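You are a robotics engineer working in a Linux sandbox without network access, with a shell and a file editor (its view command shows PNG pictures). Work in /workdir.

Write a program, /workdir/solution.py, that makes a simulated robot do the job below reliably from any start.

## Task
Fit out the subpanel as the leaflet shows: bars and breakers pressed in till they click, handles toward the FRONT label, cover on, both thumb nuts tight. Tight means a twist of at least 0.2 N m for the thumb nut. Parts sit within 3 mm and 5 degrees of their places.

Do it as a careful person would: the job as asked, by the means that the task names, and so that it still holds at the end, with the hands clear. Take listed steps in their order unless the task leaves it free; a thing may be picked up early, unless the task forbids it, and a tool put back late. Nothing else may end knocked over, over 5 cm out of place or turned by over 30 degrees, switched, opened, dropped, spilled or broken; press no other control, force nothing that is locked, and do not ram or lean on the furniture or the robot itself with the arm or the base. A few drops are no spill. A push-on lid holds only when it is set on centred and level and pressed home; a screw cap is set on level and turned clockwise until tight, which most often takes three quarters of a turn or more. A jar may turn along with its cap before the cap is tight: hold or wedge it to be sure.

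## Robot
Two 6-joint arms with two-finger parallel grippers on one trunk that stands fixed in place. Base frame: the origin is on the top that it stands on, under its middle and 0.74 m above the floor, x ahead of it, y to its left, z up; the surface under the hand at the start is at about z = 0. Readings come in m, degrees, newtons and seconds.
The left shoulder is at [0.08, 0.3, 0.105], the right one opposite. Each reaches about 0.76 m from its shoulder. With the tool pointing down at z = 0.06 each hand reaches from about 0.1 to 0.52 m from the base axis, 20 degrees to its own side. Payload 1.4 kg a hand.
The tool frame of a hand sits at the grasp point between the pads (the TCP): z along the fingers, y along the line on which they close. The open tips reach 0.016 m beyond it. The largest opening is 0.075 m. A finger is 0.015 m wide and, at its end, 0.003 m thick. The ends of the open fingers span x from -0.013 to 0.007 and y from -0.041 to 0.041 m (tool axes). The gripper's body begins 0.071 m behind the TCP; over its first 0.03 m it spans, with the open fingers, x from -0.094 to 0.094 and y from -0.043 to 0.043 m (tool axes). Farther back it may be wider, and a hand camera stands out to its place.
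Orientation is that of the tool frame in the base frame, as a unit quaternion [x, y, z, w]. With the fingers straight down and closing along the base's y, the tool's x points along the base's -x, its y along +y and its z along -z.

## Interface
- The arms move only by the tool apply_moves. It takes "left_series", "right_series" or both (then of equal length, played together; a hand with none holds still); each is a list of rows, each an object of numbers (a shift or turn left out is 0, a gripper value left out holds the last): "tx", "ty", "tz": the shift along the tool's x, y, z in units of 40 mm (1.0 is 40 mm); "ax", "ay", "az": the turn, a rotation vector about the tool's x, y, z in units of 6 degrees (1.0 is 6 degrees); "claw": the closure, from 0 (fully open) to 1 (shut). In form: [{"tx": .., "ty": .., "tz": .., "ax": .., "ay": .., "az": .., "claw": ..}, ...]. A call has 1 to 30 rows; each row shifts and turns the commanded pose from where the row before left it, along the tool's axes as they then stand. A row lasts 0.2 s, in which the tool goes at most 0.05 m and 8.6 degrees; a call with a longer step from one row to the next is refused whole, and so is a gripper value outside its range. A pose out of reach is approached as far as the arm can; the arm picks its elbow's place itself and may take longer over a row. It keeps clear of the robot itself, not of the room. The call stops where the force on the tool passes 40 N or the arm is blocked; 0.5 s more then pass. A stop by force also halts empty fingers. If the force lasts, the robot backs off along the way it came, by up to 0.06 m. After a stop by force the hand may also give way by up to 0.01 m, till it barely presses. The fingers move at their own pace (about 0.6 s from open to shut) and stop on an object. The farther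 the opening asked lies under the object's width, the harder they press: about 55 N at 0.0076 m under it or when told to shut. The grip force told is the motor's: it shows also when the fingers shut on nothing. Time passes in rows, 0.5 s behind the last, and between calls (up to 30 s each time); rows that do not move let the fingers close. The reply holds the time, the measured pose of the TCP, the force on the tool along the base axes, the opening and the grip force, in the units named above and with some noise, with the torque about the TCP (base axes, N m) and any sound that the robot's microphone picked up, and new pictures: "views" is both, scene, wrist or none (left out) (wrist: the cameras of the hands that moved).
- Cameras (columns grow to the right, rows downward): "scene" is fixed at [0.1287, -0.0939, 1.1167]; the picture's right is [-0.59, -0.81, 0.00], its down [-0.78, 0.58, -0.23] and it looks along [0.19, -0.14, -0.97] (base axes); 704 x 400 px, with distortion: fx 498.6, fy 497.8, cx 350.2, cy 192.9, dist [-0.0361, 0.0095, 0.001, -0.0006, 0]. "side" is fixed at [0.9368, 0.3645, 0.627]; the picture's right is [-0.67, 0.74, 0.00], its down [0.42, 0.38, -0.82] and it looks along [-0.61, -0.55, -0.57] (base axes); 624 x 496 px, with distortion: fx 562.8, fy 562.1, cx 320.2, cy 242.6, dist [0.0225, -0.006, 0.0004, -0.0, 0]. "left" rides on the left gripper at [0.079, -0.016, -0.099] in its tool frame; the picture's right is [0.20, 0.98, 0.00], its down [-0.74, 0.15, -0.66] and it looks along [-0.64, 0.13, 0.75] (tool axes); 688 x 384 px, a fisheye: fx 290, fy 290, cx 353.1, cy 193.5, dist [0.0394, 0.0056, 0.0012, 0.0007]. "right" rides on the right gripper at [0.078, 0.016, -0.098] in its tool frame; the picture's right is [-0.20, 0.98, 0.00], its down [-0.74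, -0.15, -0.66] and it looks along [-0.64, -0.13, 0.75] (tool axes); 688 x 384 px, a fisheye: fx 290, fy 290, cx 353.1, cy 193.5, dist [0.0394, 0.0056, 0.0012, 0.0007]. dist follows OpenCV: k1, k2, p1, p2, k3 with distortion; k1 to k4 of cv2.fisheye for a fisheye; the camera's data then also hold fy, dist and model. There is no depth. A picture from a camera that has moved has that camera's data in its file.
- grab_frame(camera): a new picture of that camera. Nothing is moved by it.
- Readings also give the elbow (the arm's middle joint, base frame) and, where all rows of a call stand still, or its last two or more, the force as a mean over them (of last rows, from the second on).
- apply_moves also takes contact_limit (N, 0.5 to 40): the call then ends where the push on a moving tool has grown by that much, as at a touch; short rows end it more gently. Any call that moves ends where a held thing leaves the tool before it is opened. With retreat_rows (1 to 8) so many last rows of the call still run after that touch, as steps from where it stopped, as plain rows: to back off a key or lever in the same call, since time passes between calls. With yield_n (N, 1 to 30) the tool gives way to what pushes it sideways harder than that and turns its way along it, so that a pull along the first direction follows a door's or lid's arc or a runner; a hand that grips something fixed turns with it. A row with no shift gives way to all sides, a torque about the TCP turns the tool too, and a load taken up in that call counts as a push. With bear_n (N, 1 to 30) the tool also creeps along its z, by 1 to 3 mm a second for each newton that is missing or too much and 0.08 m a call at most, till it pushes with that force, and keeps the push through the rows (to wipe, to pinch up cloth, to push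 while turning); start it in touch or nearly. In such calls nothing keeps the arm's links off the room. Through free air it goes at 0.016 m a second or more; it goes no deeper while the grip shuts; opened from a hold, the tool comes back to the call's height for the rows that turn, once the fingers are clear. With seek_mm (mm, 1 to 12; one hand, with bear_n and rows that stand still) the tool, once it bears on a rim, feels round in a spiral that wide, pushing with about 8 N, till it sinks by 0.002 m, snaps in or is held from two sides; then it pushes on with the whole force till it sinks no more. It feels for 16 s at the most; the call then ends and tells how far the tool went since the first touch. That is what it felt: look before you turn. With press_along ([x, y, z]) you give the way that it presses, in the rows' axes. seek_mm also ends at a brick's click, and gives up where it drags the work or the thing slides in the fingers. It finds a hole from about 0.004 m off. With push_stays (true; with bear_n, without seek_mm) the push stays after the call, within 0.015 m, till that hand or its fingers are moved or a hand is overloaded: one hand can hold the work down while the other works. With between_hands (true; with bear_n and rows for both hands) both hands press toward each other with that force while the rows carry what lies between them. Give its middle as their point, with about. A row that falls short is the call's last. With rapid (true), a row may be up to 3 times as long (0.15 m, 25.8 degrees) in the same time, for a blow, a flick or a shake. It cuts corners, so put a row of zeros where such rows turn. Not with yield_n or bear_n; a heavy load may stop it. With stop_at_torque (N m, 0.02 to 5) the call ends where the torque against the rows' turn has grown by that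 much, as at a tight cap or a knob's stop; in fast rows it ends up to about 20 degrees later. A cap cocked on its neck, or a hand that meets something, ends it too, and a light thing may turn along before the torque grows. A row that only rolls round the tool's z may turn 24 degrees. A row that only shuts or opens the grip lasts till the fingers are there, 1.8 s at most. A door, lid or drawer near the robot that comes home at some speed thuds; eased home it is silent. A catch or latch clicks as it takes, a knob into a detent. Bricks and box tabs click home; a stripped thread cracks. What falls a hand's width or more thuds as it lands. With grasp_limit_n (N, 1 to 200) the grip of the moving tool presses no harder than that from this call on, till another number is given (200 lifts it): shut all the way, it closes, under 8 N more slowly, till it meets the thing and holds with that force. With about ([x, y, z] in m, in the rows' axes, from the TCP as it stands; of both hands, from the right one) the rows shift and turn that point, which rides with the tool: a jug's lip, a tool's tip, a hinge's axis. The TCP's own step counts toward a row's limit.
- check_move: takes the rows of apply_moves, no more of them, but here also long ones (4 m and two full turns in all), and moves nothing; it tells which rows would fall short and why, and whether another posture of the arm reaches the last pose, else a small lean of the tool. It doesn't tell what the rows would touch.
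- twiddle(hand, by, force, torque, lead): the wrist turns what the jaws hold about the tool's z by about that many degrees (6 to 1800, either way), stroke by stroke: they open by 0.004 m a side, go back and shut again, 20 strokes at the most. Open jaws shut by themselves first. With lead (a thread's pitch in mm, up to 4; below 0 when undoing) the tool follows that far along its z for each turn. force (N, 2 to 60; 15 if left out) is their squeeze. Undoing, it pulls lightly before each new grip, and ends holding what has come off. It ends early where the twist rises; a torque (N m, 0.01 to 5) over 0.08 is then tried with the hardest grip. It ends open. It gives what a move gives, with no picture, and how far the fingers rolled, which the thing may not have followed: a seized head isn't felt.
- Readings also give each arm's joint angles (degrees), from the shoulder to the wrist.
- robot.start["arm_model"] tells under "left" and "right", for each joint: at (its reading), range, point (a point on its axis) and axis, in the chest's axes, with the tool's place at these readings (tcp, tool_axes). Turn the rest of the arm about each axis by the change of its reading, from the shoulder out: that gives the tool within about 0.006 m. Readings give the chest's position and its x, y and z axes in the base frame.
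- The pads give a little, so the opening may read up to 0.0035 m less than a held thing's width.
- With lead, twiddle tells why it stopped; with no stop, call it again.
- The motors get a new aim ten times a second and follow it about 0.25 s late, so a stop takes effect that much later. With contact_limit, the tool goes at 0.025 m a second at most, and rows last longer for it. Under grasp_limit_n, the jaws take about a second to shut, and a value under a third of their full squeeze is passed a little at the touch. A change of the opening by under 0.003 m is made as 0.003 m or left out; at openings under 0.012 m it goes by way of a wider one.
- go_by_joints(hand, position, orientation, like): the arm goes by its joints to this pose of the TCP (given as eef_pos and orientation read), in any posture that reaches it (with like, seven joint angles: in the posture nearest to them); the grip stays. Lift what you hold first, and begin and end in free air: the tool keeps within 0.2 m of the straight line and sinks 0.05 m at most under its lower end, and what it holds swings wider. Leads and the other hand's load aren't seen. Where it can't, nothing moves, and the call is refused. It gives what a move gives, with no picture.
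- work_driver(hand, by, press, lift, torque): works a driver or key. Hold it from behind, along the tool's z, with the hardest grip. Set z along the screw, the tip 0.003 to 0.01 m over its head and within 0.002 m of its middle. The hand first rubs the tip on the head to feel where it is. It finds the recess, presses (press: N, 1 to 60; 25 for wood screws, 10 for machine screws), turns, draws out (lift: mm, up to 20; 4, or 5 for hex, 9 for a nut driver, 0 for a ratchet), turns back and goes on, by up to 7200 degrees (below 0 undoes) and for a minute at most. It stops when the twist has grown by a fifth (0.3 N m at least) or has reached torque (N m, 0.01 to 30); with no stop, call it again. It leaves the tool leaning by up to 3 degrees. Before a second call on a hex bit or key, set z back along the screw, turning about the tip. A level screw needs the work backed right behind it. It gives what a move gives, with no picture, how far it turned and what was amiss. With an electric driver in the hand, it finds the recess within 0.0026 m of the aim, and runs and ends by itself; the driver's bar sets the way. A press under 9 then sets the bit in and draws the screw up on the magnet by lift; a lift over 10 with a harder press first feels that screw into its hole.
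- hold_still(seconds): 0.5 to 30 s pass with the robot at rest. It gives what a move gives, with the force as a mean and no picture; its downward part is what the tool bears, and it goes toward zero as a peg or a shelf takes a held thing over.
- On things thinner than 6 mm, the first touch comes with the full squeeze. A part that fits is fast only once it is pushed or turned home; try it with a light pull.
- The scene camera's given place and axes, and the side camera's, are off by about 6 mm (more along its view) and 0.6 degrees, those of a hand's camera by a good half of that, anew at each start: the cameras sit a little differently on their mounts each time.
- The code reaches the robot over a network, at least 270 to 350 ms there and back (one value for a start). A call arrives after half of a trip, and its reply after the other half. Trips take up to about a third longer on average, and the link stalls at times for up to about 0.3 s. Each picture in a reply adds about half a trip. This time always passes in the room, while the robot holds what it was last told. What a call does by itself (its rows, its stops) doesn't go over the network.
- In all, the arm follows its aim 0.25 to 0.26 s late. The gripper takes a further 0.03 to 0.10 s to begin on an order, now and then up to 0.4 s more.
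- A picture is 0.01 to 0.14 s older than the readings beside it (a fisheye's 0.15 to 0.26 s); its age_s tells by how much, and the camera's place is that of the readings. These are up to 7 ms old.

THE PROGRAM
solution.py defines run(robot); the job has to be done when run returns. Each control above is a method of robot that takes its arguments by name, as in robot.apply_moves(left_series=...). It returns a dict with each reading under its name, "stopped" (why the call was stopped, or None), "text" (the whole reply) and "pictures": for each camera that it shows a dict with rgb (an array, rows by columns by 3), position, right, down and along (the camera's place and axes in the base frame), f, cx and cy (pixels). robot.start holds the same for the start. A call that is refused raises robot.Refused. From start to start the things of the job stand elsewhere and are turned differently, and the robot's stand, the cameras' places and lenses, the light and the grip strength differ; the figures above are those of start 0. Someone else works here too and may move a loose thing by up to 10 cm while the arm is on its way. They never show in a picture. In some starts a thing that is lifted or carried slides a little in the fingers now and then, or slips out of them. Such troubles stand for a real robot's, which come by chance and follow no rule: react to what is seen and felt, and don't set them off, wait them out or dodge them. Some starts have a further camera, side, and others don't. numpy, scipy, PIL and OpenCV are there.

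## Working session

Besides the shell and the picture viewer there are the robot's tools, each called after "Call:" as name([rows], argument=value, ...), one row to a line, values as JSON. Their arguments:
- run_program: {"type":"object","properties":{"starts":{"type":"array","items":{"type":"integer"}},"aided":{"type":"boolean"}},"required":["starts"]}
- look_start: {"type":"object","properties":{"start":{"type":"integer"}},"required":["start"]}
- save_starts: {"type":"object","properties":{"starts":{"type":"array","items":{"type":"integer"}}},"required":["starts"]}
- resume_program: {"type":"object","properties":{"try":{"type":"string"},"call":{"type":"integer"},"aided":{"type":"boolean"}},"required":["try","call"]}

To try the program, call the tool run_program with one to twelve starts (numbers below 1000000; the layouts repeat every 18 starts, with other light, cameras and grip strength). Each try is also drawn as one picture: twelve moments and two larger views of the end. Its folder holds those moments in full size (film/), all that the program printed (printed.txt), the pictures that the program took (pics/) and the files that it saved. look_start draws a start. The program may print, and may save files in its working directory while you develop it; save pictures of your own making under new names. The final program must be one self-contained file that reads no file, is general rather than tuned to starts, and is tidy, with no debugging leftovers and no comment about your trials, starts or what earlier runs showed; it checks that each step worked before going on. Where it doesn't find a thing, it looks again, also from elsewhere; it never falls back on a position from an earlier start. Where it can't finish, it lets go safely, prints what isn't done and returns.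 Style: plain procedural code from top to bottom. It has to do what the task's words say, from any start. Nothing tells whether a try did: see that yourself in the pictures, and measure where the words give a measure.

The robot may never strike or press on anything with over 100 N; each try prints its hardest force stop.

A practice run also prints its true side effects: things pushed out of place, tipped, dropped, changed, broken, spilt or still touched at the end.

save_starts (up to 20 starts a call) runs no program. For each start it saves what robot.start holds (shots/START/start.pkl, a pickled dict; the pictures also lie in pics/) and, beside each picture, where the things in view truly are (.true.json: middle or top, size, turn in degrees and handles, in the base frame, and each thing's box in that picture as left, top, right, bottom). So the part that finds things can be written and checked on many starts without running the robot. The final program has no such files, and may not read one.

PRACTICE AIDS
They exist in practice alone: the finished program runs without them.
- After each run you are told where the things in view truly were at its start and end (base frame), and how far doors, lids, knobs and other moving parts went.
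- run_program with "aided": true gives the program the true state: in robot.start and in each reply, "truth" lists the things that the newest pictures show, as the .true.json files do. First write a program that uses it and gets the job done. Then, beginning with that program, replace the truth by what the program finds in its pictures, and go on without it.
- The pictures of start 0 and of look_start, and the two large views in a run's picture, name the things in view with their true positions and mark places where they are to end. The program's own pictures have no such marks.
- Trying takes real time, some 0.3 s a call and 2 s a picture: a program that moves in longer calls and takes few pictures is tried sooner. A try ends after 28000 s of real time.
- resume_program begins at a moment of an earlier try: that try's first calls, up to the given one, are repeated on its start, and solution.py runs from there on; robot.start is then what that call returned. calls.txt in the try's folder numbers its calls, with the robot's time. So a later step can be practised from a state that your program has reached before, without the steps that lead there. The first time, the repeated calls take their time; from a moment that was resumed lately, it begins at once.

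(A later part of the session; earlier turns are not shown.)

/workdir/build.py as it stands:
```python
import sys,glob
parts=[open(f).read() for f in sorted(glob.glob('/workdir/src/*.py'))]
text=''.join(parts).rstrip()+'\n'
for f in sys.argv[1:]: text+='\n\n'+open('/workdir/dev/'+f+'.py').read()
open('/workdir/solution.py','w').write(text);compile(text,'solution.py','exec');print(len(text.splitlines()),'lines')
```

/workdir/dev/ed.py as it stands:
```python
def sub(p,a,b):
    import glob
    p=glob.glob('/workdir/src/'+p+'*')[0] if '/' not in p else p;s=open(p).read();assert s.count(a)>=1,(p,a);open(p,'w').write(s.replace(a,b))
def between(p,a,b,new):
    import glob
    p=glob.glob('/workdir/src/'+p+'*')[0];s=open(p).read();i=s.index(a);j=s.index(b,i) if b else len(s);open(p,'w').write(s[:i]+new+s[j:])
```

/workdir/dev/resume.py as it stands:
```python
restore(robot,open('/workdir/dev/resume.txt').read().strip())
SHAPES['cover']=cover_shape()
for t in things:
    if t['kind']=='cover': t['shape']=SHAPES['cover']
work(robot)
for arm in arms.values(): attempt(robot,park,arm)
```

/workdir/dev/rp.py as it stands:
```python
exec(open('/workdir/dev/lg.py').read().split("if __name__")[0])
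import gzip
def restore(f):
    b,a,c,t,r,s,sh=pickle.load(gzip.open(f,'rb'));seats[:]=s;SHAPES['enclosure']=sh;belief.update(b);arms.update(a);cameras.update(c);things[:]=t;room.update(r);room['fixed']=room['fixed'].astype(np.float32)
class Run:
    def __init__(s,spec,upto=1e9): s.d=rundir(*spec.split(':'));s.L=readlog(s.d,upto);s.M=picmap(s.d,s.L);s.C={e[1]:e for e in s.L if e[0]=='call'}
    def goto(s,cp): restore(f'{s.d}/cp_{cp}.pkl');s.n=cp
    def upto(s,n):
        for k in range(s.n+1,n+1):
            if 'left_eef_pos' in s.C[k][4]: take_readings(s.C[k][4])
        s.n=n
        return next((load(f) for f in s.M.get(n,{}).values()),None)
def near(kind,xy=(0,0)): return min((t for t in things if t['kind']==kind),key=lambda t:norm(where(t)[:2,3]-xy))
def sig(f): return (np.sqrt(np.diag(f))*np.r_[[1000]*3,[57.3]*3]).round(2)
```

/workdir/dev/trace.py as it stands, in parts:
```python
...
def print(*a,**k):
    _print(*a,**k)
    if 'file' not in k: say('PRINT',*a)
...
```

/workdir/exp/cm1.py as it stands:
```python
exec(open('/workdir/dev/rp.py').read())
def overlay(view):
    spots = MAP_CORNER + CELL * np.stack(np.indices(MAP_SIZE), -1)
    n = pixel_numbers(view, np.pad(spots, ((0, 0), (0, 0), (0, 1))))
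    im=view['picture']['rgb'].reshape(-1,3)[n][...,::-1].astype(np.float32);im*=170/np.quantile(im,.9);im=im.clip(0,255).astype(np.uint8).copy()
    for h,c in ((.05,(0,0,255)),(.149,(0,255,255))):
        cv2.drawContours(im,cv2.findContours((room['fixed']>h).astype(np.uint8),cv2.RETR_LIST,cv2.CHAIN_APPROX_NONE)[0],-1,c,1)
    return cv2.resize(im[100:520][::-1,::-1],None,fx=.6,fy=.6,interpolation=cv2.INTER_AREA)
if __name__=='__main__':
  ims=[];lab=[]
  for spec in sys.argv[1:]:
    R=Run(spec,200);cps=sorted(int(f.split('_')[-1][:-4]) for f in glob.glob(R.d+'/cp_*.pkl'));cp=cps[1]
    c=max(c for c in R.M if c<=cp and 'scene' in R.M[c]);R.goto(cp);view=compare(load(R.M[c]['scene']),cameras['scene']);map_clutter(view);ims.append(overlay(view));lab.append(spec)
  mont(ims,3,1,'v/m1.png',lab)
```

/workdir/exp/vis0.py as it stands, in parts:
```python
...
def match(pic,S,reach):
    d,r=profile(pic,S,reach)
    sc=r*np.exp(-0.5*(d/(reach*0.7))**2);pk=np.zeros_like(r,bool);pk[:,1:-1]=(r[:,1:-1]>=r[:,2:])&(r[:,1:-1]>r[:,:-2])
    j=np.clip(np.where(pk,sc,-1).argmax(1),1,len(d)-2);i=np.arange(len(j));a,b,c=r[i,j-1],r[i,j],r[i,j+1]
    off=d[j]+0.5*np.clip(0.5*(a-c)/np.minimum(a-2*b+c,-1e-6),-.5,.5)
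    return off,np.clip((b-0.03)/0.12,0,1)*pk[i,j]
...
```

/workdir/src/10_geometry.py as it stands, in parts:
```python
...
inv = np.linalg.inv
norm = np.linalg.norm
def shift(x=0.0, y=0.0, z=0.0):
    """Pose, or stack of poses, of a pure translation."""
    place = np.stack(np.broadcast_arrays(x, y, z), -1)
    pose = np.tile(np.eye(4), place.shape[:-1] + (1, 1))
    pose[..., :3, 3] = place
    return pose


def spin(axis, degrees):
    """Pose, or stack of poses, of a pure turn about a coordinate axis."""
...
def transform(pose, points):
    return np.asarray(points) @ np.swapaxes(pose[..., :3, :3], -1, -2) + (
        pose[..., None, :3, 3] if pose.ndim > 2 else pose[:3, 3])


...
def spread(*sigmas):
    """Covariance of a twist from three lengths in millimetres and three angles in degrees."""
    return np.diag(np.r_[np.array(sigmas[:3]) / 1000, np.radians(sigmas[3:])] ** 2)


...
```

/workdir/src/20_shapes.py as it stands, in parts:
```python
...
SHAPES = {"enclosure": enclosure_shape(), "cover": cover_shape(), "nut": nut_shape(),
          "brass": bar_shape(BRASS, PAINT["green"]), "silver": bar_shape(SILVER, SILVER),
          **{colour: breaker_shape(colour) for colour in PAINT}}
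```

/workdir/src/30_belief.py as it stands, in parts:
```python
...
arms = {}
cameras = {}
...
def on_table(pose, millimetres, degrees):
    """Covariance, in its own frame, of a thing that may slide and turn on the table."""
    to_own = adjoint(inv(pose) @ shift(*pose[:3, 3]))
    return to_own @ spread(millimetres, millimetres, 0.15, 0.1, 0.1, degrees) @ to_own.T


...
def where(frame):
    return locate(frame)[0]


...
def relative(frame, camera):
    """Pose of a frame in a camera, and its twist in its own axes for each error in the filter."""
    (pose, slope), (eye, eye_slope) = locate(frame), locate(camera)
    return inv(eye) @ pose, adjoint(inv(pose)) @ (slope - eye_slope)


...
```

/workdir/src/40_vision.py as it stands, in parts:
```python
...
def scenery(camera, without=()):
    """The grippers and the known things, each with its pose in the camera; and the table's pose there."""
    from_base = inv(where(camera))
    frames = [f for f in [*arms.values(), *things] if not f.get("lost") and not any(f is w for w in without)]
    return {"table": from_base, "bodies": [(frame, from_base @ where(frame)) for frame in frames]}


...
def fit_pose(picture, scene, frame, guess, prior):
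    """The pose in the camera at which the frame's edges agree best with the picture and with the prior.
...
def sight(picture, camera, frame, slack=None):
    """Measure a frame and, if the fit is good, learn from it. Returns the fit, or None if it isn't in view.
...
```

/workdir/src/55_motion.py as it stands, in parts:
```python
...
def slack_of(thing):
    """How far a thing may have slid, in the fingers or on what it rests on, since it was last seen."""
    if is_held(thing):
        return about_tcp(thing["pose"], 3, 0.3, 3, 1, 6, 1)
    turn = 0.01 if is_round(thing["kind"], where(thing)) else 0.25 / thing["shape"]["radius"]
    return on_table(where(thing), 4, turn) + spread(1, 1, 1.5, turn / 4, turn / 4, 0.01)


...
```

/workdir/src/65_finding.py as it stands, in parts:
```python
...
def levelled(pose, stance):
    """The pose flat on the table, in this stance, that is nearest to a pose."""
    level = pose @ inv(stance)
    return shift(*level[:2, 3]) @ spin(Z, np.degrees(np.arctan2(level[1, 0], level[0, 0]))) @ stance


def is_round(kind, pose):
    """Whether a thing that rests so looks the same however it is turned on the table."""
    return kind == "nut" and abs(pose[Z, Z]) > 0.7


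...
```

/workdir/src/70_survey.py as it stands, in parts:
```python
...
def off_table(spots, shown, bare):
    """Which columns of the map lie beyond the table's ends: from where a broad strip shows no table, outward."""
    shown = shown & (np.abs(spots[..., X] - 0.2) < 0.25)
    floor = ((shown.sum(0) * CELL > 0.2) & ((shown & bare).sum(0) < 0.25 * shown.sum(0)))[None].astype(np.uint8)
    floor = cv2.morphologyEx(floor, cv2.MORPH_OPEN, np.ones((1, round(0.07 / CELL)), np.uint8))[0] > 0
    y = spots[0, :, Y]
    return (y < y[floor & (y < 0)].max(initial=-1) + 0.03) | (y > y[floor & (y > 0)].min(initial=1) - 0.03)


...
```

```bash
cd /workdir && python - <<'E'
exec(open('/workdir/dev/ed.py').read())
sub('70_', "max(initial=-1) + 0.01) | (y > y[floor & (y > 0)].min(initial=1) - 0.01)", "max(initial=-1) + 0.03) | (y > y[floor & (y > 0)].min(initial=1) - 0.03)")
E
python build.py hooks trace && OMP_NUM_THREADS=1 timeout 500 python exp/cm1.py 28:36 28:37 28:38 28:39 28:41 28:43
```

```text
2337 lines
```

View /workdir/v/m1.png

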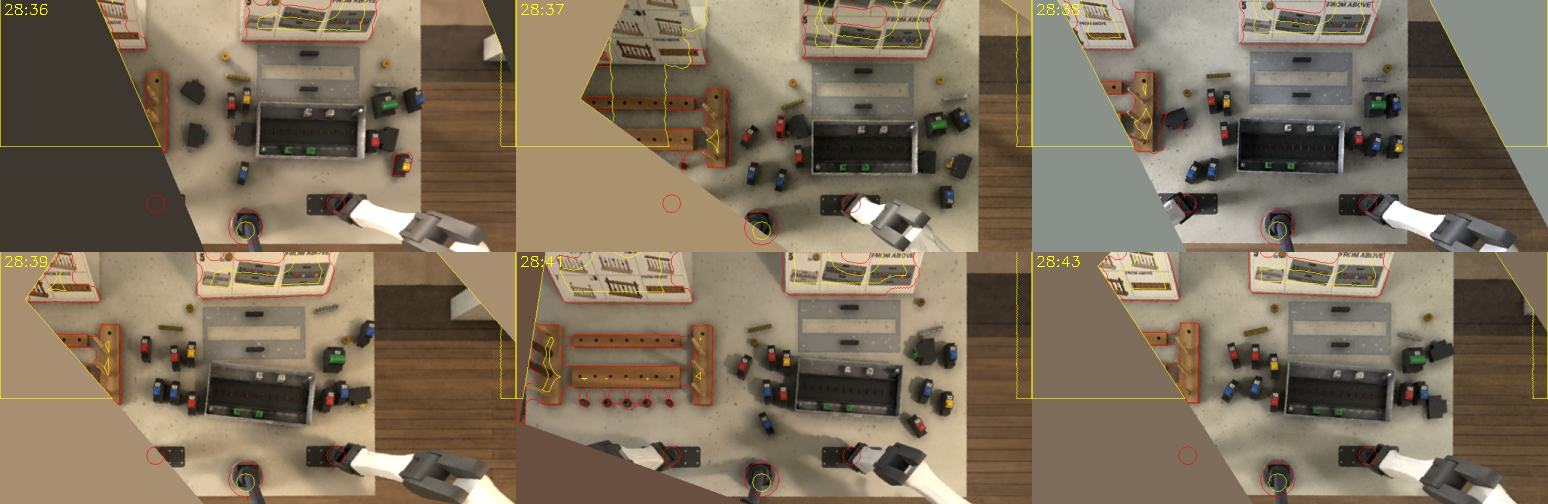

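```bash
cd /workdir && cat src/20_shapes.py | sed -n 1,125p | cut -c1-170; ls runs/ | tail; ls runs/028*; python dev/tv.py 28:40 500-535 | cut -c1-200 | head -60
```

```text
# ---------------------------------------------------------------- shapes
# A part's frame: x to the right along the panel, y to the rear, z up from its underside.

TABLE, STEEL, SILVER, BLACK = (150, 146, 135), (122, 125, 132), (138, 140, 146), (42, 42, 44)
WHITE, BRASS, COPPER, FINGER = (188, 183, 173), (125, 92, 25), (110, 45, 20), (62, 62, 63)
PAINT = {"red": (170, 35, 28), "blue": (30, 75, 150), "yellow": (185, 150, 20), "green": (45, 125, 55)}
SLOT_PITCH = 25.4
BREAKER_ROW = ("green", "red", "red", "blue", "yellow", "blue", "blue", "red", "yellow", "red", "blue")


def solid(corners, colour):
    """A convex solid from its corners."""
    points = np.array(corners, float) / 1000
    hull = ConvexHull(points)
    planes, face = np.unique(np.round(hull.equations, 5) + 0.0, axis=0, return_inverse=True)
    edges = {tuple(sorted(np.delete(triangle, k))) for i, triangle in enumerate(hull.simplices)
             for k in range(3) if face[i] != face[hull.neighbors[i, k]]}
    middle = (points.max(0) + points.min(0)) / 2
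    return {"points": points, "planes": planes, "edges": points[np.array(sorted(edges))], "middle": middle,
            "radius": norm(points - middle, axis=1).max(), "colour": np.array(colour, float)}


def box(xs, ys, zs, colour):
    return solid(list(itertools.product(xs, ys, zs)), colour)


def circle(radius, corners):
    angles = np.arange(corners) * 2 * np.pi / corners
    return radius * np.c_[np.cos(angles), np.sin(angles)]


def post(x, y, radius, zs, colour, corners=12):
    return solid([(x + a, y + b, z) for a, b in circle(radius, corners) for z in zs], colour)


def assemble(solids):
    """A shape made of convex solids, with the arrays that drawing it needs."""
    points = np.concatenate([s["points"] for s in solids])
    middle = (points.max(0) + points.min(0)) / 2
    return {"solids": solids, "points": points, "middle": middle, "radius": norm(points - middle, axis=1).max(),
            "edges": np.concatenate([s["edges"] for s in solids]),
            "owner": np.concatenate([[k] * len(s["edges"]) for k, s in enumerate(solids)]),
            "middles": np.array([s["middle"] for s in solids]), "radii": np.array([s["radius"] for s in solids])}


def enclosure_shape():
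    solids = [box((-167, 167), (-84, 84), (0, 4.4), (68, 68, 70)),
              box((-157, 157), (-37.5, 37.5), (4.4, 10), BLACK),
              box((-152, 152), (-53.7, -45), (4.4, 4.6), (100, 97, 92))]
    for k in range(12):
        x = (k - 5.5) * SLOT_PITCH
        solids.append(box((x - 1.1, x + 1.1), (-9, 9), (10, 20.3), COPPER))
    rail = ((37.5, 4.4), (37.5, 17.1), (39.5, 21.8), (44, 21.8), (44, 4.4))
    for s, colour in ((-1, (50, 150, 70)), (1, WHITE)):
        solids += [box((-168, 168), (s * 82.1, s * 84.9), (0, 52), STEEL),
                   box((s * 165.2, s * 168), (-84.9, 84.9), (0, 52), STEEL),
                   solid([(x, s * y, z) for x in (-157.8, 157.8) for y, z in rail], BLACK),
                   post(s * 150, s * 64, 7.4, (4.4, 52), STEEL),
                   post(s * 150, s * 64, 3.1, (52, 66), SILVER)]
        for end in (-1, 1):
            x, y = s * 30 + end * 36.3, s * 62
            length = (x - 8.4, x + 8.4)
            solids += [box(length, (y - 8.7, y + 8.7), (4.4, 30.2), colour),
                       box((x + end * 4, x + end * 8.4), (y - 8.7, y + 8.7), (30.2, 35), colour),
                       box(length, (y - 8.7, y - 5.3), (30.2, 35), colour),
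                       box(length, (y + 5.3, y + 8.7), (30.2, 35), colour)]
    return assemble(solids)


def breaker_shape(colour):
    slots = (-SLOT_PITCH / 2, SLOT_PITCH / 2) if colour == "green" else (0.0,)
    extra = slots[-1]
    half = 11.8 + extra
    walls = [[(-half, 13), (-half, 2), (2 - half, 0)]]
    for x in slots:
        walls += [[(x + s * 1.5, 13), (x + s * 1.5, 2.5), (x + s * 3, 0)] for s in (-1, 1)]
    walls.append([(half, 13), (half, 2), (half - 2, 0)])
    feet = [solid([(x, y, z) for x, z in a + b for y in (-37, 37)], BLACK) for a, b in zip(walls[::2], walls[1::2])]
    return assemble(feet + [box((-half, half), (-37, 37), (13, 40), BLACK),
                            box((-half, half), (-21.9, 21.9), (40, 56.1), BLACK),
                            box((-10.5 - extra, 10.5 + extra), (-19.2, 5.5), (56.1, 56.4), PAINT[colour]),
                            box((-7 - extra, 7 + extra), (-14.6, -6.2), (56.1, 65.8), PAINT[colour]),
                            box((-7.5, 7.5), (7.8, 18.7), (56.1, 56.4), WHITE)])


def bar_shape(metal, screws):
    solids = [box((-40, 40), (-4.9, 4.9), (0, 14.5), metal)]
    for x in np.arange(-3, 4) * 11.1:
        solids += [post(x, 0, 3.2, (14.5, 16.5), screws, 8),
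                   solid([(x + a, y, 6.3 + b) for a, b in circle(2.05, 8) for y in (-5, 5)], (25, 25, 25))]
    return assemble(solids)


def cover_shape():
    solids = []
    for s in (-1, 1):
        solids += [box((-170, 170), (s * 23.1, s * 87), (0, 3), STEEL),
                   box((s * 154, s * 170), (-23.1, 23.1), (0, 3), STEEL),
                   box((-29.2, 29.2), (s * 52.6, s * 63.6), (3, 17.8), BLACK)]
    return assemble(solids)


def nut_shape():
    return assemble([post(0, 0, 12.55, (4.5, 16), BRASS, 18), post(0, 0, 7, (0, 4.5), BRASS),
                     post(0, 0, 2.7, (-0.1, 16.1), (20, 15, 5))])


# Sections of a finger in the tool frame: z, the span in x, and the span in y from its pad outward.
FINGER_SECTIONS = ((15.6, (-5.4, 6.5), (0.0, 2.7)), (-9.0, (-26.2, 6.2), (0.5, 7.1)),
                   (-43.5, (-58.7, 6.8), (3.2, 20.6)), (-60.0, (-94.0, 7.5), (3.2, 24.0)))


def gripper_shape(width):
    solids = [box((-94, 12), (-66, 66), (-95, -57), FINGER)]
    for s in (-1, 1):
        sections = [[(x, s * (500 * width + y), z) for x in xs for y in ys] for z, xs, ys in FINGER_SECTIONS]
        solids += [solid(a + b, FINGER) for a, b in zip(sections, sections[1:])]
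    return assemble(solids)


SHAPES = {"enclosure": enclosure_shape(), "cover": cover_shape(), "nut": nut_shape(),
          "brass": bar_shape(BRASS, PAINT["green"]), "silver": bar_shape(SILVER, SILVER),
          **{colour: breaker_shape(colour) for colour in PAINT}}


027_start8
027_start9
028_start36
028_start37
028_start38
028_start39
028_start40
028_start41
028_start42
028_start43
runs/028_start36:
calls.txt
cp_0.pkl
cp_1032.pkl
cp_1043.pkl
cp_1062.pkl
cp_1172.pkl
cp_163.pkl
cp_173.pkl
cp_189.pkl
cp_200.pkl
cp_208.pkl
cp_219.pkl
cp_240.pkl
cp_248.pkl
cp_270.pkl
cp_278.pkl
cp_294.pkl
cp_303.pkl
cp_322.pkl
cp_330.pkl
cp_347.pkl
cp_358.pkl
cp_366.pkl
cp_377.pkl
cp_397.pkl
cp_405.pkl
cp_413.pkl
cp_422.pkl
cp_442.pkl
cp_451.pkl
cp_459.pkl
cp_467.pkl
cp_489.pkl
cp_499.pkl
cp_507.pkl
cp_519.pkl
cp_536.pkl
cp_539.pkl
cp_542.pkl
cp_681.pkl
cp_684.pkl
cp_687.pkl
cp_696.pkl
cp_704.pkl
cp_709.pkl
cp_712.pkl
cp_716.pkl
cp_719.pkl
cp_778.pkl
cp_788.pkl
cp_805.pkl
cp_816.pkl
cp_824.pkl
cp_835.pkl
cp_850.pkl
cp_856.pkl
cp_859.pkl
cp_868.pkl
cp_876.pkl
cp_884.pkl
cp_907.pkl
cp_915.pkl
cp_933.pkl
cp_941.pkl
cp_960.pkl
film
film.png
log.pkl
pics
printed.txt
solution.py
trace.txt

runs/028_start37:
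calls.txt
cp_0.pkl
cp_108.pkl
cp_116.pkl
cp_119.pkl
cp_122.pkl
cp_156.pkl
cp_166.pkl
cp_174.pkl
cp_185.pkl
cp_203.pkl
cp_211.pkl
cp_226.pkl
cp_234.pkl
cp_253.pkl
cp_261.pkl
cp_279.pkl
cp_287.pkl
cp_304.pkl
cp_312.pkl
cp_331.pkl
cp_339.pkl
cp_354.pkl
cp_363.pkl
cp_380.pkl
cp_388.pkl
cp_396.pkl
cp_404.pkl
cp_419.pkl
cp_428.pkl
cp_436.pkl
cp_444.pkl
cp_46.pkl
cp_464.pkl
cp_472.pkl
cp_480.pkl
cp_488.pkl
cp_49.pkl
cp_497.pkl
cp_505.pkl
cp_527.pkl
cp_535.pkl
cp_543.pkl
cp_551.pkl
cp_559.pkl
cp_567.pkl
cp_58.pkl
cp_586.pkl
cp_594.pkl
cp_609.pkl
cp_617.pkl
cp_633.pkl
cp_66.pkl
cp_712.pkl
cp_716.pkl
cp_719.pkl
cp_725.pkl
cp_734.pkl
cp_751.pkl
cp_81.pkl
cp_836.pkl
cp_90.pkl
cp_98.pkl
film
film.png
log.pkl
pics
printed.txt
solution.py
trace.txt

runs/028_start38:
calls.txt
cp_0.pkl
cp_133.pkl
cp_142.pkl
cp_150.pkl
cp_158.pkl
cp_176.pkl
cp_187.pkl
cp_205.pkl
cp_213.pkl
cp_233.pkl
cp_241.pkl
cp_259.pkl
cp_270.pkl
cp_289.pkl
cp_297.pkl
cp_320.pkl
cp_331.pkl
cp_347.pkl
cp_355.pkl
cp_363.pkl
cp_371.pkl
cp_390.pkl
cp_401.pkl
cp_418.pkl
cp_428.pkl
cp_436.pkl
cp_446.pkl
cp_466.pkl
cp_478.pkl
cp_487.pkl
cp_495.pkl
cp_514.pkl
cp_522.pkl
cp_530.pkl
cp_541.pkl
cp_559.pkl
cp_567.pkl
cp_576.pkl
cp_579.pkl
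cp_586.pkl
cp_596.pkl
cp_604.pkl
cp_612.pkl
cp_615.pkl
cp_624.pkl
cp_632.pkl
cp_640.pkl
cp_660.pkl
cp_668.pkl
cp_683.pkl
cp_694.pkl
cp_711.pkl
cp_788.pkl
cp_800.pkl
cp_817.pkl
cp_908.pkl
film
film.png
log.pkl
pics
printed.txt
solution.py
trace.txt

runs/028_start39:
calls.txt
cp_0.pkl
cp_103.pkl
cp_111.pkl
cp_1135.pkl
cp_119.pkl
cp_127.pkl
cp_1288.pkl
cp_142.pkl
cp_1444.pkl
cp_145.pkl
cp_1588.pkl
cp_1621.pkl
cp_165.pkl
cp_173.pkl
cp_196.pkl
cp_204.pkl
cp_223.pkl
cp_231.pkl
cp_247.pkl
cp_258.pkl
cp_279.pkl
cp_287.pkl
cp_309.pkl
cp_317.pkl
cp_340.pkl
cp_349.pkl
cp_369.pkl
cp_377.pkl
cp_385.pkl
cp_396.pkl
cp_413.pkl
cp_424.pkl
cp_432.pkl
cp_444.pkl
cp_467.pkl
cp_475.pkl
cp_484.pkl
cp_494.pkl
cp_517.pkl
cp_528.pkl
cp_536.pkl
cp_544.pkl
cp_552.pkl
cp_56.pkl
cp_563.pkl
cp_581.pkl
cp_589.pkl
cp_604.pkl
cp_614.pkl
cp_634.pkl
cp_637.pkl
cp_66.pkl
cp_662.pkl
cp_748.pkl
cp_760.pkl
cp_784.pkl
cp_787.pkl
cp_788.pkl
cp_791.pkl
cp_84.pkl
cp_938.pkl
cp_95.pkl
cp_971.pkl
cp_978.pkl
film
film.png
log.pkl
pics
printed.txt
solution.py
trace.txt

runs/028_start40:
calls.txt
cp_0.pkl
cp_100.pkl
cp_109.pkl
cp_120.pkl
cp_128.pkl
cp_137.pkl
cp_156.pkl
cp_164.pkl
cp_165.pkl
cp_168.pkl
cp_175.pkl
cp_184.pkl
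cp_203.pkl
cp_211.pkl
cp_229.pkl
cp_237.pkl
cp_259.pkl
cp_267.pkl
cp_283.pkl
cp_291.pkl
cp_307.pkl
cp_315.pkl
cp_330.pkl
cp_339.pkl
cp_356.pkl
cp_364.pkl
cp_382.pkl
cp_390.pkl
cp_409.pkl
cp_417.pkl
cp_434.pkl
cp_443.pkl
cp_45.pkl
cp_464.pkl
cp_472.pkl
cp_487.pkl
cp_496.pkl
cp_497.pkl
cp_500.pkl
cp_507.pkl
cp_515.pkl
cp_516.pkl
cp_519.pkl
cp_526.pkl
cp_53.pkl
cp_534.pkl
cp_551.pkl
cp_554.pkl
cp_565.pkl
cp_568.pkl
cp_582.pkl
cp_585.pkl
cp_593.pkl
cp_601.pkl
cp_615.pkl
cp_618.pkl
cp_632.pkl
cp_635.pkl
cp_646.pkl
cp_649.pkl
cp_663.pkl
cp_666.pkl
cp_683.pkl
cp_686.pkl
cp_700.pkl
cp_703.pkl
cp_711.pkl
cp_719.pkl
cp_72.pkl
cp_734.pkl
cp_746.pkl
cp_80.pkl
cp_89.pkl
film
film.png
log.pkl
pics
printed.txt
solution.py
trace.txt

runs/028_start41:
calls.txt
cp_0.pkl
cp_102.pkl
cp_123.pkl
cp_131.pkl
cp_147.pkl
cp_156.pkl
cp_171.pkl
cp_179.pkl
cp_195.pkl
cp_203.pkl
cp_218.pkl
cp_226.pkl
cp_248.pkl
cp_256.pkl
cp_274.pkl
cp_282.pkl
cp_301.pkl
cp_309.pkl
cp_328.pkl
cp_336.pkl
cp_352.pkl
cp_362.pkl
cp_370.pkl
cp_379.pkl
cp_396.pkl
cp_404.pkl
cp_412.pkl
cp_42.pkl
cp_420.pkl
cp_439.pkl
cp_447.pkl
cp_465.pkl
cp_473.pkl
cp_487.pkl
cp_51.pkl
cp_575.pkl
cp_584.pkl
cp_592.pkl
cp_600.pkl
cp_616.pkl
cp_708.pkl
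cp_73.pkl
cp_81.pkl
cp_99.pkl
film
film.png
log.pkl
pics
printed.txt
solution.py
trace.txt

runs/028_start42:
calls.txt
cp_0.pkl
cp_107.pkl
cp_48.pkl
cp_57.pkl
cp_60.pkl
cp_70.pkl
cp_85.pkl
cp_95.pkl
film
film.png
log.pkl
pics
printed.txt
solution.py
trace.txt

runs/028_start43:
calls.txt
cp_0.pkl
cp_106.pkl
cp_114.pkl
cp_122.pkl
cp_140.pkl
cp_148.pkl
cp_165.pkl
cp_173.pkl
cp_189.pkl
cp_197.pkl
cp_216.pkl
cp_224.pkl
cp_232.pkl
cp_241.pkl
cp_258.pkl
cp_266.pkl
cp_274.pkl
cp_282.pkl
cp_304.pkl
cp_315.pkl
cp_324.pkl
cp_335.pkl
cp_356.pkl
cp_367.pkl
cp_385.pkl
cp_393.pkl
cp_401.pkl
cp_409.pkl
cp_433.pkl
cp_441.pkl
cp_449.pkl
cp_458.pkl
cp_479.pkl
cp_487.pkl
cp_495.pkl
cp_503.pkl
cp_520.pkl
cp_529.pkl
cp_537.pkl
cp_54.pkl
cp_545.pkl
cp_553.pkl
cp_564.pkl
cp_582.pkl
cp_590.pkl
cp_608.pkl
cp_619.pkl
cp_63.pkl
cp_635.pkl
cp_703.pkl
cp_714.pkl
cp_722.pkl
cp_730.pkl
cp_746.pkl
cp_82.pkl
cp_822.pkl
cp_90.pkl
cp_98.pkl
film
film.png
log.pkl
pics
printed.txt
solution.py
trace.txt
[500] == survey ['nut']
[503] inspect [ 455. -556.] 0
[505] found nut nut 0 0 [ 456 -555] su 0.96 sc 0.95
[507] surveyed missing [] real 1296
[507] == nut st0 [ 456 -555] right g41/0 cost 0.5 real 1296 cpu 134 t 1189
[509] look nut 0.80/1.0/157
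[511] look nut 0.89/0.5/179
[512] down [0 -0.6 1.1 0.1 0 -0.1]
[513] width 0.0245
[515] look nut 0.66/1.3/135
[515] goal 14 in hand [-0.8 0 0.2 0.4 -0.8 0.0]
[516] >> stopped in row 6 (right hand): the held thing left the tool; the commanded pose is now the measured one
[516] LOST nut [ 468. -397. 60.]
[516] PRINT Setback: a part has slipped out of the fingers
[516] == draw back
[519] == survey ['nut']
[522] inspect [ 439. -451.] 0
[524] found nut nut 0 0 [ 435 -449] su 0.76 sc 0.94
[526] surveyed missing [] real 1332
[526] == nut st0 [ 435 -449] right g0/0 cost 0.7 real 1332 cpu 137 t 1236
[528] look nut 0.68/2.8/152
[530] look nut 0.66/0.7/190
[531] down [-0.2 -0.1 -1.3 0 -0.2 0]
[532] width 0.0243
[534] look nut 0.59/0.8/134
[534] goal 15 in hand [-0.3 0 2.1 0.4 -0.2 0.0]
```

```bash
cd /workdir && cat > exp/fl1.py <<'E'
exec(open('/workdir/dev/rp.py').read())
def alts(part):
    k=part['kind'];m=shift(*part['shape']['middle'])
    turns=(0,180) if k=='nut' else (0,90,180,270)
    out=[]
    for a in turns:
        pose=where(part)@m@spin(X,a)@inv(m)
        st=max(stances_for2(k),key=lambda s:s[Z,:3]@pose[Z,:3]);out.append((a,levelled(pose,st)))
    return out
def stances_for2(k):
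    turns=[spin(X,a) for a in (0,90,180,270)]+[spin(Y,90),spin(Y,-90)]
    corners = [transform(turn, SHAPES[k]["points"]) for turn in turns]
    return [shift(*-(c.max(0) + c.min(0))[:2] / 2, -c[:, Z].min()) @ turn for turn, c in zip(turns, corners)]
def test(pic,cam,part):
    res=[]
    for a,pose in alts(part):
        g={'shape':part['shape']};scene=scenery(cam,[part])
        prior=on_table(pose,2.5,0.01 if is_round(part['kind'],pose) else 3)+spread(1.5,1.5,1.5,.7,.7,.7)
        f=fit_pose(pic,scene,g,inv(where(cam))@pose,prior)
        res.append(f"{a}: {f['support']:.2f}/{f['count']:.0f}={f['count']*(f['support']-.45):.0f}" if f else f'{a}: -')
    return '  '.join(res)
for spec in sys.argv[1:]:
    R=Run(spec);lines=open(R.d+'/trace.txt').read().split('\n')
    cps=sorted(int(f.split('_')[-1][:-4]) for f in glob.glob(R.d+'/cp_*.pkl'))
    for i,l in enumerate(lines):
        m=re.match(r'\[(\d+)\] == (nut|brass|silver) st(\d) \[\s*(-?\d+)\s+(-?\d+)\] (\w+)',l)
        if not m: continue
        cp=int(m[1]);hand=m[6]
        if cp not in cps: continue
        looks=[]
        for l2 in lines[i+1:]:
            m2=re.match(r'\[(\d+)\] (\w+)',l2)
            if not m2 or m2[2]!='look': 
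                if m2 and m2[2] in('down','width'): break
                if '==' in l2: break
                continue
            looks.append(int(m2[1]))
        R.goto(cp);part=near(m[2],np.array([int(m[4]),int(m[5])])/1000)
        for c in looks[:3]:
            pic=R.upto(c);cam=cameras[hand];sight(pic,cam,arms[hand]);sight(pic,cam,part,slack_of(part))
            print(spec,c,m[2],'st',m[3],'d%.0f'%(1000*norm(relative(part,cam)[0][:3,3])),test(pic,cam,part))
E
OMP_NUM_THREADS=1 timeout 550 python exp/fl1.py 28:40 28:37 28:41 2>&1 | cut -c1-130 | awk 'NR<=75'
```

```text
(no output)
```

```bash
cd /workdir && sed -n 200,206p runs/028_start40/trace.txt | cut -c1-160; grep -m3 "== nut" runs/028_start40/trace.txt; cat dev/trace.py | cut -c1-220
```

```text
[293]   look blu 0.88/1.5/779 enc 0.69/0.7/2828
[295]   look blu 0.81/1.2/727 enc 0.69/1.1/3013
[295]   off [-0.5, 0.1, -0.6, 0.1, -0.1, 0.0]
[297]   look blu 0.81/0.8/670 enc 0.76/1.5/3808
[297]   off [0.2, 0.8, 0.3, 0.2, -0.1, 0.0]
[299]   bear [0, 0, -4] F [-0.9, -0.4, 2.7] off [0.7, 0.4, 0.0, -0.1, -0.1, 0.2]
[299]   off [0.7, 0.4, 0.0, -0.1, -0.1, 0.2]
[487] == nut st0 [ 461 -573] right g21/0 cost 0.2 real 1259 cpu 130 t 1141
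[507] == nut st0 [ 456 -555] right g41/0 cost 0.5 real 1296 cpu 134 t 1189
[526] == nut st0 [ 435 -449] right g0/0 cost 0.7 real 1332 cpu 137 t 1236
import traceback as _tb, glob as _gl
_T0=_tm.time();_LAST={};_CAP=[4200]
def say(*a):
    with open('trace.txt','a') as o: print(f'[{_N[0]}]',*a,file=o)
def checkpoint(name):
    r=dict(room,fixed=room['fixed'].astype(np.float16))
    import gzip;_pk.dump((belief,arms,cameras,things,r,seats,SHAPES['enclosure']),gzip.open(f'cp_{_N[0]}.pkl','wb',1))
def restore(robot,f):
    import gzip;b,a,c,t,r,s,sh=_pk.load(gzip.open(f,'rb'));seats[:]=s;SHAPES['enclosure']=sh;belief.update(b);arms.update(a);cameras.update(c);things[:]=t;room.update(r);room['fixed']=room['fixed'].astype(np.float32);[a.
    if robot is not None and 'left_eef_pos' in robot.start: take_readings(robot.start)
def stance_of(k,T): return int(np.argmax([st[2,:3]@T[2,:3] for st in STANCES[k]]))
def xy(T): return (T[:2,3]*1000).round().astype(int)
def r1(v): return np.round(v,1).tolist()
def wrap(name,before=None,after=None):
    f=globals()[name]
    def g(*a,**k):
        if before: before(*a,**k)
        r=f(*a,**k)
        if after: after(r,*a,**k)
        return r
    globals()[name]=g
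def _plan(robot,p):
    checkpoint('');part=p['part'];g=p['grasp']
    say(f"== {part['kind']} st{stance_of(part['kind'],where(part))} {xy(where(part))} {p['arm']['hand']} g{g['number']}/{apart(p['approach'],g['pose'])[1]:.0f} cost {p['cost']:.1f} real {_tm.time()-_T0:.0f} cpu {_tm.proc
wrap('pick',_plan)
wrap('survey',lambda r:(checkpoint(''),say('== survey',missing_kinds())),lambda o,r:say('surveyed, missing',missing_kinds(),f"real {_tm.time()-_T0:.0f}"))
wrap('adopt',None,lambda t,view,f:say('found',f['kind'],t['kind'],stance_of(f['kind'],f['stance']),stance_of(t['kind'],where(t)),xy(where(t)@shift(*t['shape']['middle'])),f"su {f['support']:.2f} sc {f['score']:.2f}"))
wrap('choose_goal',None,lambda g,a:(checkpoint(''),say(' goal',[s is g['seat'] for s in seats].index(True) if g['seat'] else f"table st{stance_of(a['holds']['kind'],g['pose'])} {xy(g['pose'])}",'in hand',r1(mm(a['holds']
wrap('look',None,lambda r,robot,arm,wanted=():wanted and say('  look',' '.join(f"{t['kind'][:3]} {f['support']:.2f}/{f['surprise']:.1f}/{f['count']:.0f}{'' if f['good'] else ' BAD'}" if f else t['kind'][:3]+' NONE' for t
wrap('offset_from',None,lambda r,*a:say('  off',r1(np.r_[r[:3]*1000,np.degrees(r[3:])])))
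wrap('close_on',lambda robot,arm,part,grasp,*a:say('  down',r1(mm(inv(where(part)@grasp['pose'])@where(arm)))),lambda r,robot,arm,*a:say('  width',arm['width']))
wrap('bear_on',None,lambda r,robot,arm,poses,force,*a,**k:say('  bear',r1(force),'F',r.get(arm['hand']+'_force'),'off',r1(mm(inv(where(enclosure())@np.reshape(poses,(-1,4,4))[-1])@where(arm['holds'])))))
wrap('lose',lambda t:say('LOST',t['kind'],(where(t)[:3,3]*1000).round()))
wrap('draw_back',lambda r:(checkpoint(''),say('== draw back')))
wrap('inspect',lambda r,p,roll:say('  inspect',(p*1000).round(),roll))
wrap('tighten',lambda *a:(checkpoint(''),say('== tighten')))
_take=take_readings
def take_readings(r):
    _take(r);_LAST['t']=r['t']
    for l in r.get('text','').splitlines():
        if (l.split(':')[0] not in r or 'out of reach' in l or l.startswith('heard') or l.startswith('stopped')) and not l.startswith('chest') and 'joints allow' not in l and l.strip(): say('  >>',l[:170])
    if _tm.time()-_T0>_CAP[0]: raise SystemExit
_print=print
def print(*a,**k):
    _print(*a,**k)
    if 'file' not in k: say('PRINT',*a)
_run=run
def run(robot):
    robot=_Spy(robot)
    try:
        if robot.start.get('t',1)>0:
            exec(open('/workdir/dev/resume.py').read(),globals(),dict(robot=robot))
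        else: _run(robot)
    except SystemExit: say('CAP')
    except Exception:
        say(_tb.format_exc());raise
    finally: checkpoint('');say(f"END real {_tm.time()-_T0:.0f} cpu {_tm.process_time():.0f} t {_LAST.get('t',0):.0f}")
_move=move
def move(robot,arm,way,step=.035,load=None,**k):
    r=_move(robot,arm,way,step,load,**k)
    if "stop_at_torque" in k or (k.get("still")==2 and load is not None): say('  twist',None if load is None else r1(load[5]*10),'j6',r1(arm['joints'][5]),r[arm['hand']+'_wrist_torque'],r[arm['hand']+'_force'],'w',arm['w
    return r
```

```bash
cd /workdir && sed -i "s/m2=re.match(r'\\\\\[(\\\\d+)\\\\\] (\\\\w+)',l2)/m2=re.match(r'\\\\[(\\\\d+)\\\\] +(\\\\w+)',l2)/" exp/fl1.py && grep -n "m2=re" exp/fl1.py && OMP_NUM_THREADS=1 timeout 550 python exp/fl1.py 28:40 28:37 28:41 2>&1 | cut -c1-130 | awk 'NR<=60'
```

```text
32:            m2=re.match(r'\[(\d+)\] +(\w+)',l2)
28:40 47 silver st 0 d186 0: 0.64/329=63  90: 0.35/322=-31  180: 0.71/200=52  270: 0.39/307=-18
28:40 49 silver st 0 d160 0: 0.58/421=54  90: 0.32/374=-48  180: 0.62/239=42  270: 0.32/395=-53
28:40 74 brass st 1 d174 0: 0.87/553=234  90: 0.39/209=-12  180: 0.54/560=51  270: 0.24/549=-114
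28:40 76 brass st 1 d152 0: 0.91/648=296  90: 0.62/179=31  180: 0.40/783=-42  270: 0.17/603=-166
28:40 94 brass st 1 d185 0: 0.83/664=253  90: 0.63/149=27  180: 0.64/534=100  270: 0.43/499=-9
28:40 96 brass st 1 d159 0: 0.81/774=275  90: 0.45/194=-0  180: 0.55/620=61  270: 0.38/610=-41
28:40 114 brass st 4 d160 0: 0.83/441=169  90: 0.41/382=-15  180: 0.95/180=89  270: 0.30/396=-61
28:40 116 brass st 4 d160 0: 0.92/444=209  90: 0.25/428=-84  180: 0.92/168=79  270: 0.31/502=-71
28:40 130 brass st 0 d185 0: 0.72/582=159  90: 0.26/671=-128  180: 0.78/173=58  270: 0.36/548=-47
28:40 132 brass st 0 d156 0: 0.73/628=174  90: 0.15/725=-214  180: 0.83/157=60  270: 0.25/516=-105
28:40 490 nut st 0 d182 0: 0.88/155=66  180: 0.78/120=40
28:40 492 nut st 0 d157 0: 0.93/177=85  180: 0.83/132=51
28:40 509 nut st 0 d183 0: 0.82/160=59  180: 0.72/121=32
28:40 511 nut st 0 d160 0: 0.87/179=76  180: 0.83/134=52
28:40 528 nut st 0 d190 0: 0.69/150=36  180: 0.85/121=49
28:40 530 nut st 0 d159 0: 0.65/189=38  180: 0.85/145=58
28:40 595 nut st 0 d185 0: 0.69/147=36  180: 0.90/116=52
28:40 597 nut st 0 d160 0: 0.66/173=36  180: 0.89/129=57
28:40 713 nut st 0 d183 0: 0.66/152=31  180: 0.81/119=43
28:40 715 nut st 0 d159 0: 0.29/174=-27  180: 0.83/130=49
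28:37 60 silver st 0 d183 0: 0.67/484=106  90: 0.40/441=-23  180: 0.72/248=67  270: 0.38/421=-30
28:37 62 silver st 0 d154 0: 0.69/518=123  90: 0.32/559=-73  180: 0.77/328=104  270: 0.40/515=-23
28:37 83 brass st 2 d158 0: 0.51/166=9  90: 0.40/520=-26  180: 0.40/438=-23  270: 0.28/391=-67
28:37 85 brass st 2 d145 0: 0.59/117=17  90: 0.26/464=-90  180: 0.39/361=-21  270: 0.22/377=-88
28:37 100 brass st 3 d171 0: 0.74/223=64  90: 0.24/410=-85  180: 0.83/539=207  270: 0.49/216=9
28:37 102 brass st 3 d153 0: 0.48/487=13  90: 0.31/528=-72  180: 0.69/381=92  270: 0.49/239=10
28:37 104 brass st 3 d143 0: 0.48/451=15  90: 0.26/526=-102  180: 0.79/429=147  270: 0.39/197=-11
28:37 118 brass st 3 d157 0: 0.24/388=-80  90: 0.24/312=-66  180: 0.97/123=63  270: 0.27/321=-59
28:37 119 brass st 3 d156 0: 0.24/391=-84  90: 0.26/291=-54  180: 0.94/161=79  270: 0.38/382=-26
28:37 159 brass st 3 d155 0: 0.85/399=159  90: 0.42/325=-8  180: 0.87/167=69  270: 0.55/487=47
28:37 161 brass st 3 d153 0: 0.84/511=200  90: 0.33/425=-52  180: 0.82/202=75  270: 0.43/544=-9
28:37 179 brass st 0 d182 0: 0.84/596=235  90: 0.25/642=-131  180: 0.56/255=28  270: 0.36/550=-50
28:37 181 brass st 0 d158 0: 0.77/592=189  90: 0.22/744=-172  180: 0.71/226=58  270: 0.15/572=-170
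28:37 611 nut st 0 d186 0: 0.95/152=75  180: 0.88/118=51
28:37 613 nut st 0 d158 0: 0.92/180=85  180: 0.87/135=56
28:37 715 nut st 0 d162 0: 0.00/164=-74  180: 0.00/131=-59
28:37 716 nut st 0 d162 0: 0.00/164=-74  180: 0.00/132=-60
28:37 727 nut st 0 d191 0: 0.83/143=54  180: 0.81/110=40
28:37 729 nut st 0 d160 0: 0.83/174=67  180: 0.82/129=48
28:41 45 brass st 0 d192 0: 0.80/591=205  90: 0.18/612=-162  180: 0.81/187=67  270: 0.27/420=-77
28:41 47 brass st 0 d154 0: 0.72/654=177  90: 0.22/731=-170  180: 0.73/245=68  270: 0.22/533=-124
28:41 75 silver st 0 d184 0: 0.76/433=135  90: 0.36/454=-40  180: 0.77/279=90  270: 0.44/407=-5
28:41 77 silver st 0 d152 0: 0.74/514=151  90: 0.40/556=-30  180: 0.67/305=66  270: 0.35/534=-52
28:41 467 nut st 0 d186 0: 0.94/150=74  180: 0.89/117=51
28:41 469 nut st 0 d161 0: 0.86/179=74  180: 0.88/134=58
28:41 578 nut st 0 d158 0: 0.95/156=78  180: 0.43/129=-3
28:41 580 nut st 0 d145 0: 0.93/152=74  180: 0.41/128=-5
28:41 594 nut st 0 d186 0: 0.90/158=71  180: 0.85/125=50
28:41 596 nut st 0 d157 0: 0.85/181=72  180: 0.86/135=56
```

```bash
cd /workdir && for s in 36 37 38 39 40 41 43; do echo -n "$s nut-phase enc: "; grep -h "look nut.*enc" runs/028_start$s/trace.txt | sed 's/.*enc \([0-9.]*\)\/\([0-9.]*\).*/\1/' | head -24 | tr '\n' ' '; echo; echo -n "   min other: "; grep -h "look [a-z]* .*enc" runs/028_start$s/trace.txt | grep -v "look nut" | sed 's/.*enc \([0-9.]*\)\/.*/\1/' | sort -n | head -5 | tr '\n' ' '; echo; done; grep -n "LOST\|slipped\|left the tool" runs/024_start24/trace.txt | head; python dev/tv.py 24:24 | tail -12 | cut -c1-200
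```

```text
36 nut-phase enc: 0.75 0.82 0.81 0.82 0.83 0.86 0.76 0.77 0.77 0.77 0.78 0.68 
   min other: 0.53 0.58 0.61 0.62 0.63 
37 nut-phase enc: 0.81 0.80 0.79 0.79 0.87 0.89 0.88 0.85 0.83 0.77 
   min other: 0.38 0.43 0.47 0.50 0.53 
38 nut-phase enc: 0.71 0.70 0.72 0.68 0.75 0.88 0.85 0.87 0.85 0.58 
   min other: 0.53 0.53 0.55 0.55 0.55 
39 nut-phase enc: 0.70 0.66 0.66 0.68 0.64 0.65 0.79 0.72 0.68 0.66 0.65 0.64 0.66 0.63 0.73 0.80 0.78 0.79 0.82 0.81 0.77 0.77 0.40 0.38 
   min other: 0.45 0.47 0.49 0.49 0.52 
40 nut-phase enc: 0.84 0.80 0.81 0.81 0.81 0.83 0.88 0.85 0.85 0.53 0.90 0.81 0.80 0.81 0.78 0.89 0.85 0.85 0.84 0.59 0.90 0.89 0.89 0.87 
   min other: 0.59 0.64 0.66 0.67 0.67 
41 nut-phase enc: 0.95 0.95 0.92 0.84 0.91 0.91 0.91 0.91 0.87 
   min other: 0.56 0.59 0.60 0.61 0.61 
43 nut-phase enc: 0.89 0.87 0.90 0.88 0.78 0.70 0.64 0.60 0.55 0.85 
   min other: 0.65 0.66 0.68 0.68 0.68 
722:[837]   >> stopped in row 11 (right hand): the held thing left the tool; the commanded pose is now the measured one
723:[837] LOST red [ 235. -130.   87.]
724:[837] PRINT Setback: a part has slipped out of the fingers
807:[941]   >> stopped in row 8 (right hand): the held thing left the tool; the commanded pose is now the measured one
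808:[941] LOST yellow [ 234. -280.   87.]
809:[941] PRINT Setback: a part has slipped out of the fingers
024_start24 |0 SURVEY 44:real 201 |44 br0L >0 !92:a pose is out of reach >0 !130:a pose is out of reach >t0 |141 br0R >0 !297:bar did not click in >0 |437 si0R/12 >1 !592:bar did not click in >1 !598:
```

```bash
cd /workdir && grep -n "enc 0.[34]" runs/028_start3[79]/trace.txt | cut -c1-120; cat dev/lg.py | cut -c1-260 | head -50
```

```text
runs/028_start37/trace.txt:147:[236]   look gre 0.76/0.4/973 enc 0.43/1.9/1577
runs/028_start37/trace.txt:150:[240]   look gre 0.81/0.6/941 enc 0.38/1.8/1593 BAD
runs/028_start37/trace.txt:151:[241]   look gre 0.81/0.3/937 enc 0.47/1.7/1598
runs/028_start39/trace.txt:171:[262]   look red 0.87/0.7/718 enc 0.49/0.5/2036
runs/028_start39/trace.txt:173:[265]   look red 0.86/0.3/751 enc 0.49/0.6/2115
runs/028_start39/trace.txt:175:[267]   look red 0.80/0.6/728 enc 0.45/2.4/1812
runs/028_start39/trace.txt:177:[270]   look red 0.81/0.4/715 enc 0.47/1.7/1928
runs/028_start39/trace.txt:510:[783]   look nut 0.80/1.8/172 enc 0.40/1.8/922 BAD
runs/028_start39/trace.txt:511:[784]   look nut 0.90/0.5/170 enc 0.38/1.6/914 BAD
exec(open('/workdir/dev/lib.py').read())
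def rundir(n,s=None): return sorted(glob.glob(f'/workdir/runs/{int(n):03d}_start{"*" if s is None else s}'))[0]
def readlog(d,upto=1e9):
    L=[]
    with open(d+'/log.pkl','rb') as f:
        while True:
            try: L.append(pickle.load(f))
            except Exception: return L
            if L[-1][0]=='call' and L[-1][1]>upto: return L
def picmap(d,L):
    F=sorted(glob.glob(d+'/pics/*.png'),key=lambda f:int(os.path.basename(f).split('_')[0]));M={0:{}};Q={}
    for f in F:
        n,cam=os.path.basename(f)[:-4].split('_')[:2]
        if int(n)==0: M[0][cam]=f
        else: Q.setdefault(cam,[]).append(f)
    for e in L:
        if e[0]=='call':
            for cam in e[4].get('cams',[]):
                if Q.get(cam): M.setdefault(e[1],{})[cam]=Q[cam].pop(0)
    return M
def view(specs,cols=2,z=1.1,box=None,out='v/m1.png',plain=False,on=None,r=70):
    """specs: list of (dir, calls); on='bra' crops round that kind's fit."""
    ims=[];lab=[]
    for d,calls in specs:
        L=readlog(d,max(calls));M=picmap(d,L)
        for c in calls:
            for cam,f in M.get(c,{}).items():
                E=[e for e in L if e[0]=='fit' and e[1]==c and e[2]==cam];p=load(f);b=box
                if on:
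                    e=[e for e in E if e[3].startswith(on)];e=min(e,key=lambda e:norm(e[4]['pose'][:3,3])) if e else None
                    m=project(p,transform(e[4]['pose'],e[4]['edges']['points'].mean(0))) if e else np.array([344,200]);m=np.clip(m,(r*1.3,r),(688-r*1.3,384-r));b=(m[0]-r*1.3,m[1]-r,m[0]+r*1.3,m[1]+r)
                for pl in ((True,False) if plain=='both' else (plain,)):
                    ims.append(draw(p,[] if pl else [e[4] for e in E],z,b));lab.append(f'{c} {cam[0]} '+' '.join(f"{e[3][:2]}{e[4]['support']:.2f}" for e in E))
    mont(ims,cols,1,out,lab)
if __name__=='__main__' and sys.argv[0].endswith('lg.py'):
    A=sys.argv[1:];specs=[]
    while A and '=' not in A[0]: specs.append((rundir(*A[0].split(':')),[int(x) for x in A[1].split(',')]));A=A[2:]
    view(specs,**eval('dict('+' '.join(A)+')'))
```

```bash
cd /workdir && OMP_NUM_THREADS=1 python dev/lg.py 28:37 236,240 28:39 262,267 "plain='both',cols=4,z=0.7"
```

```text
(no output)
```

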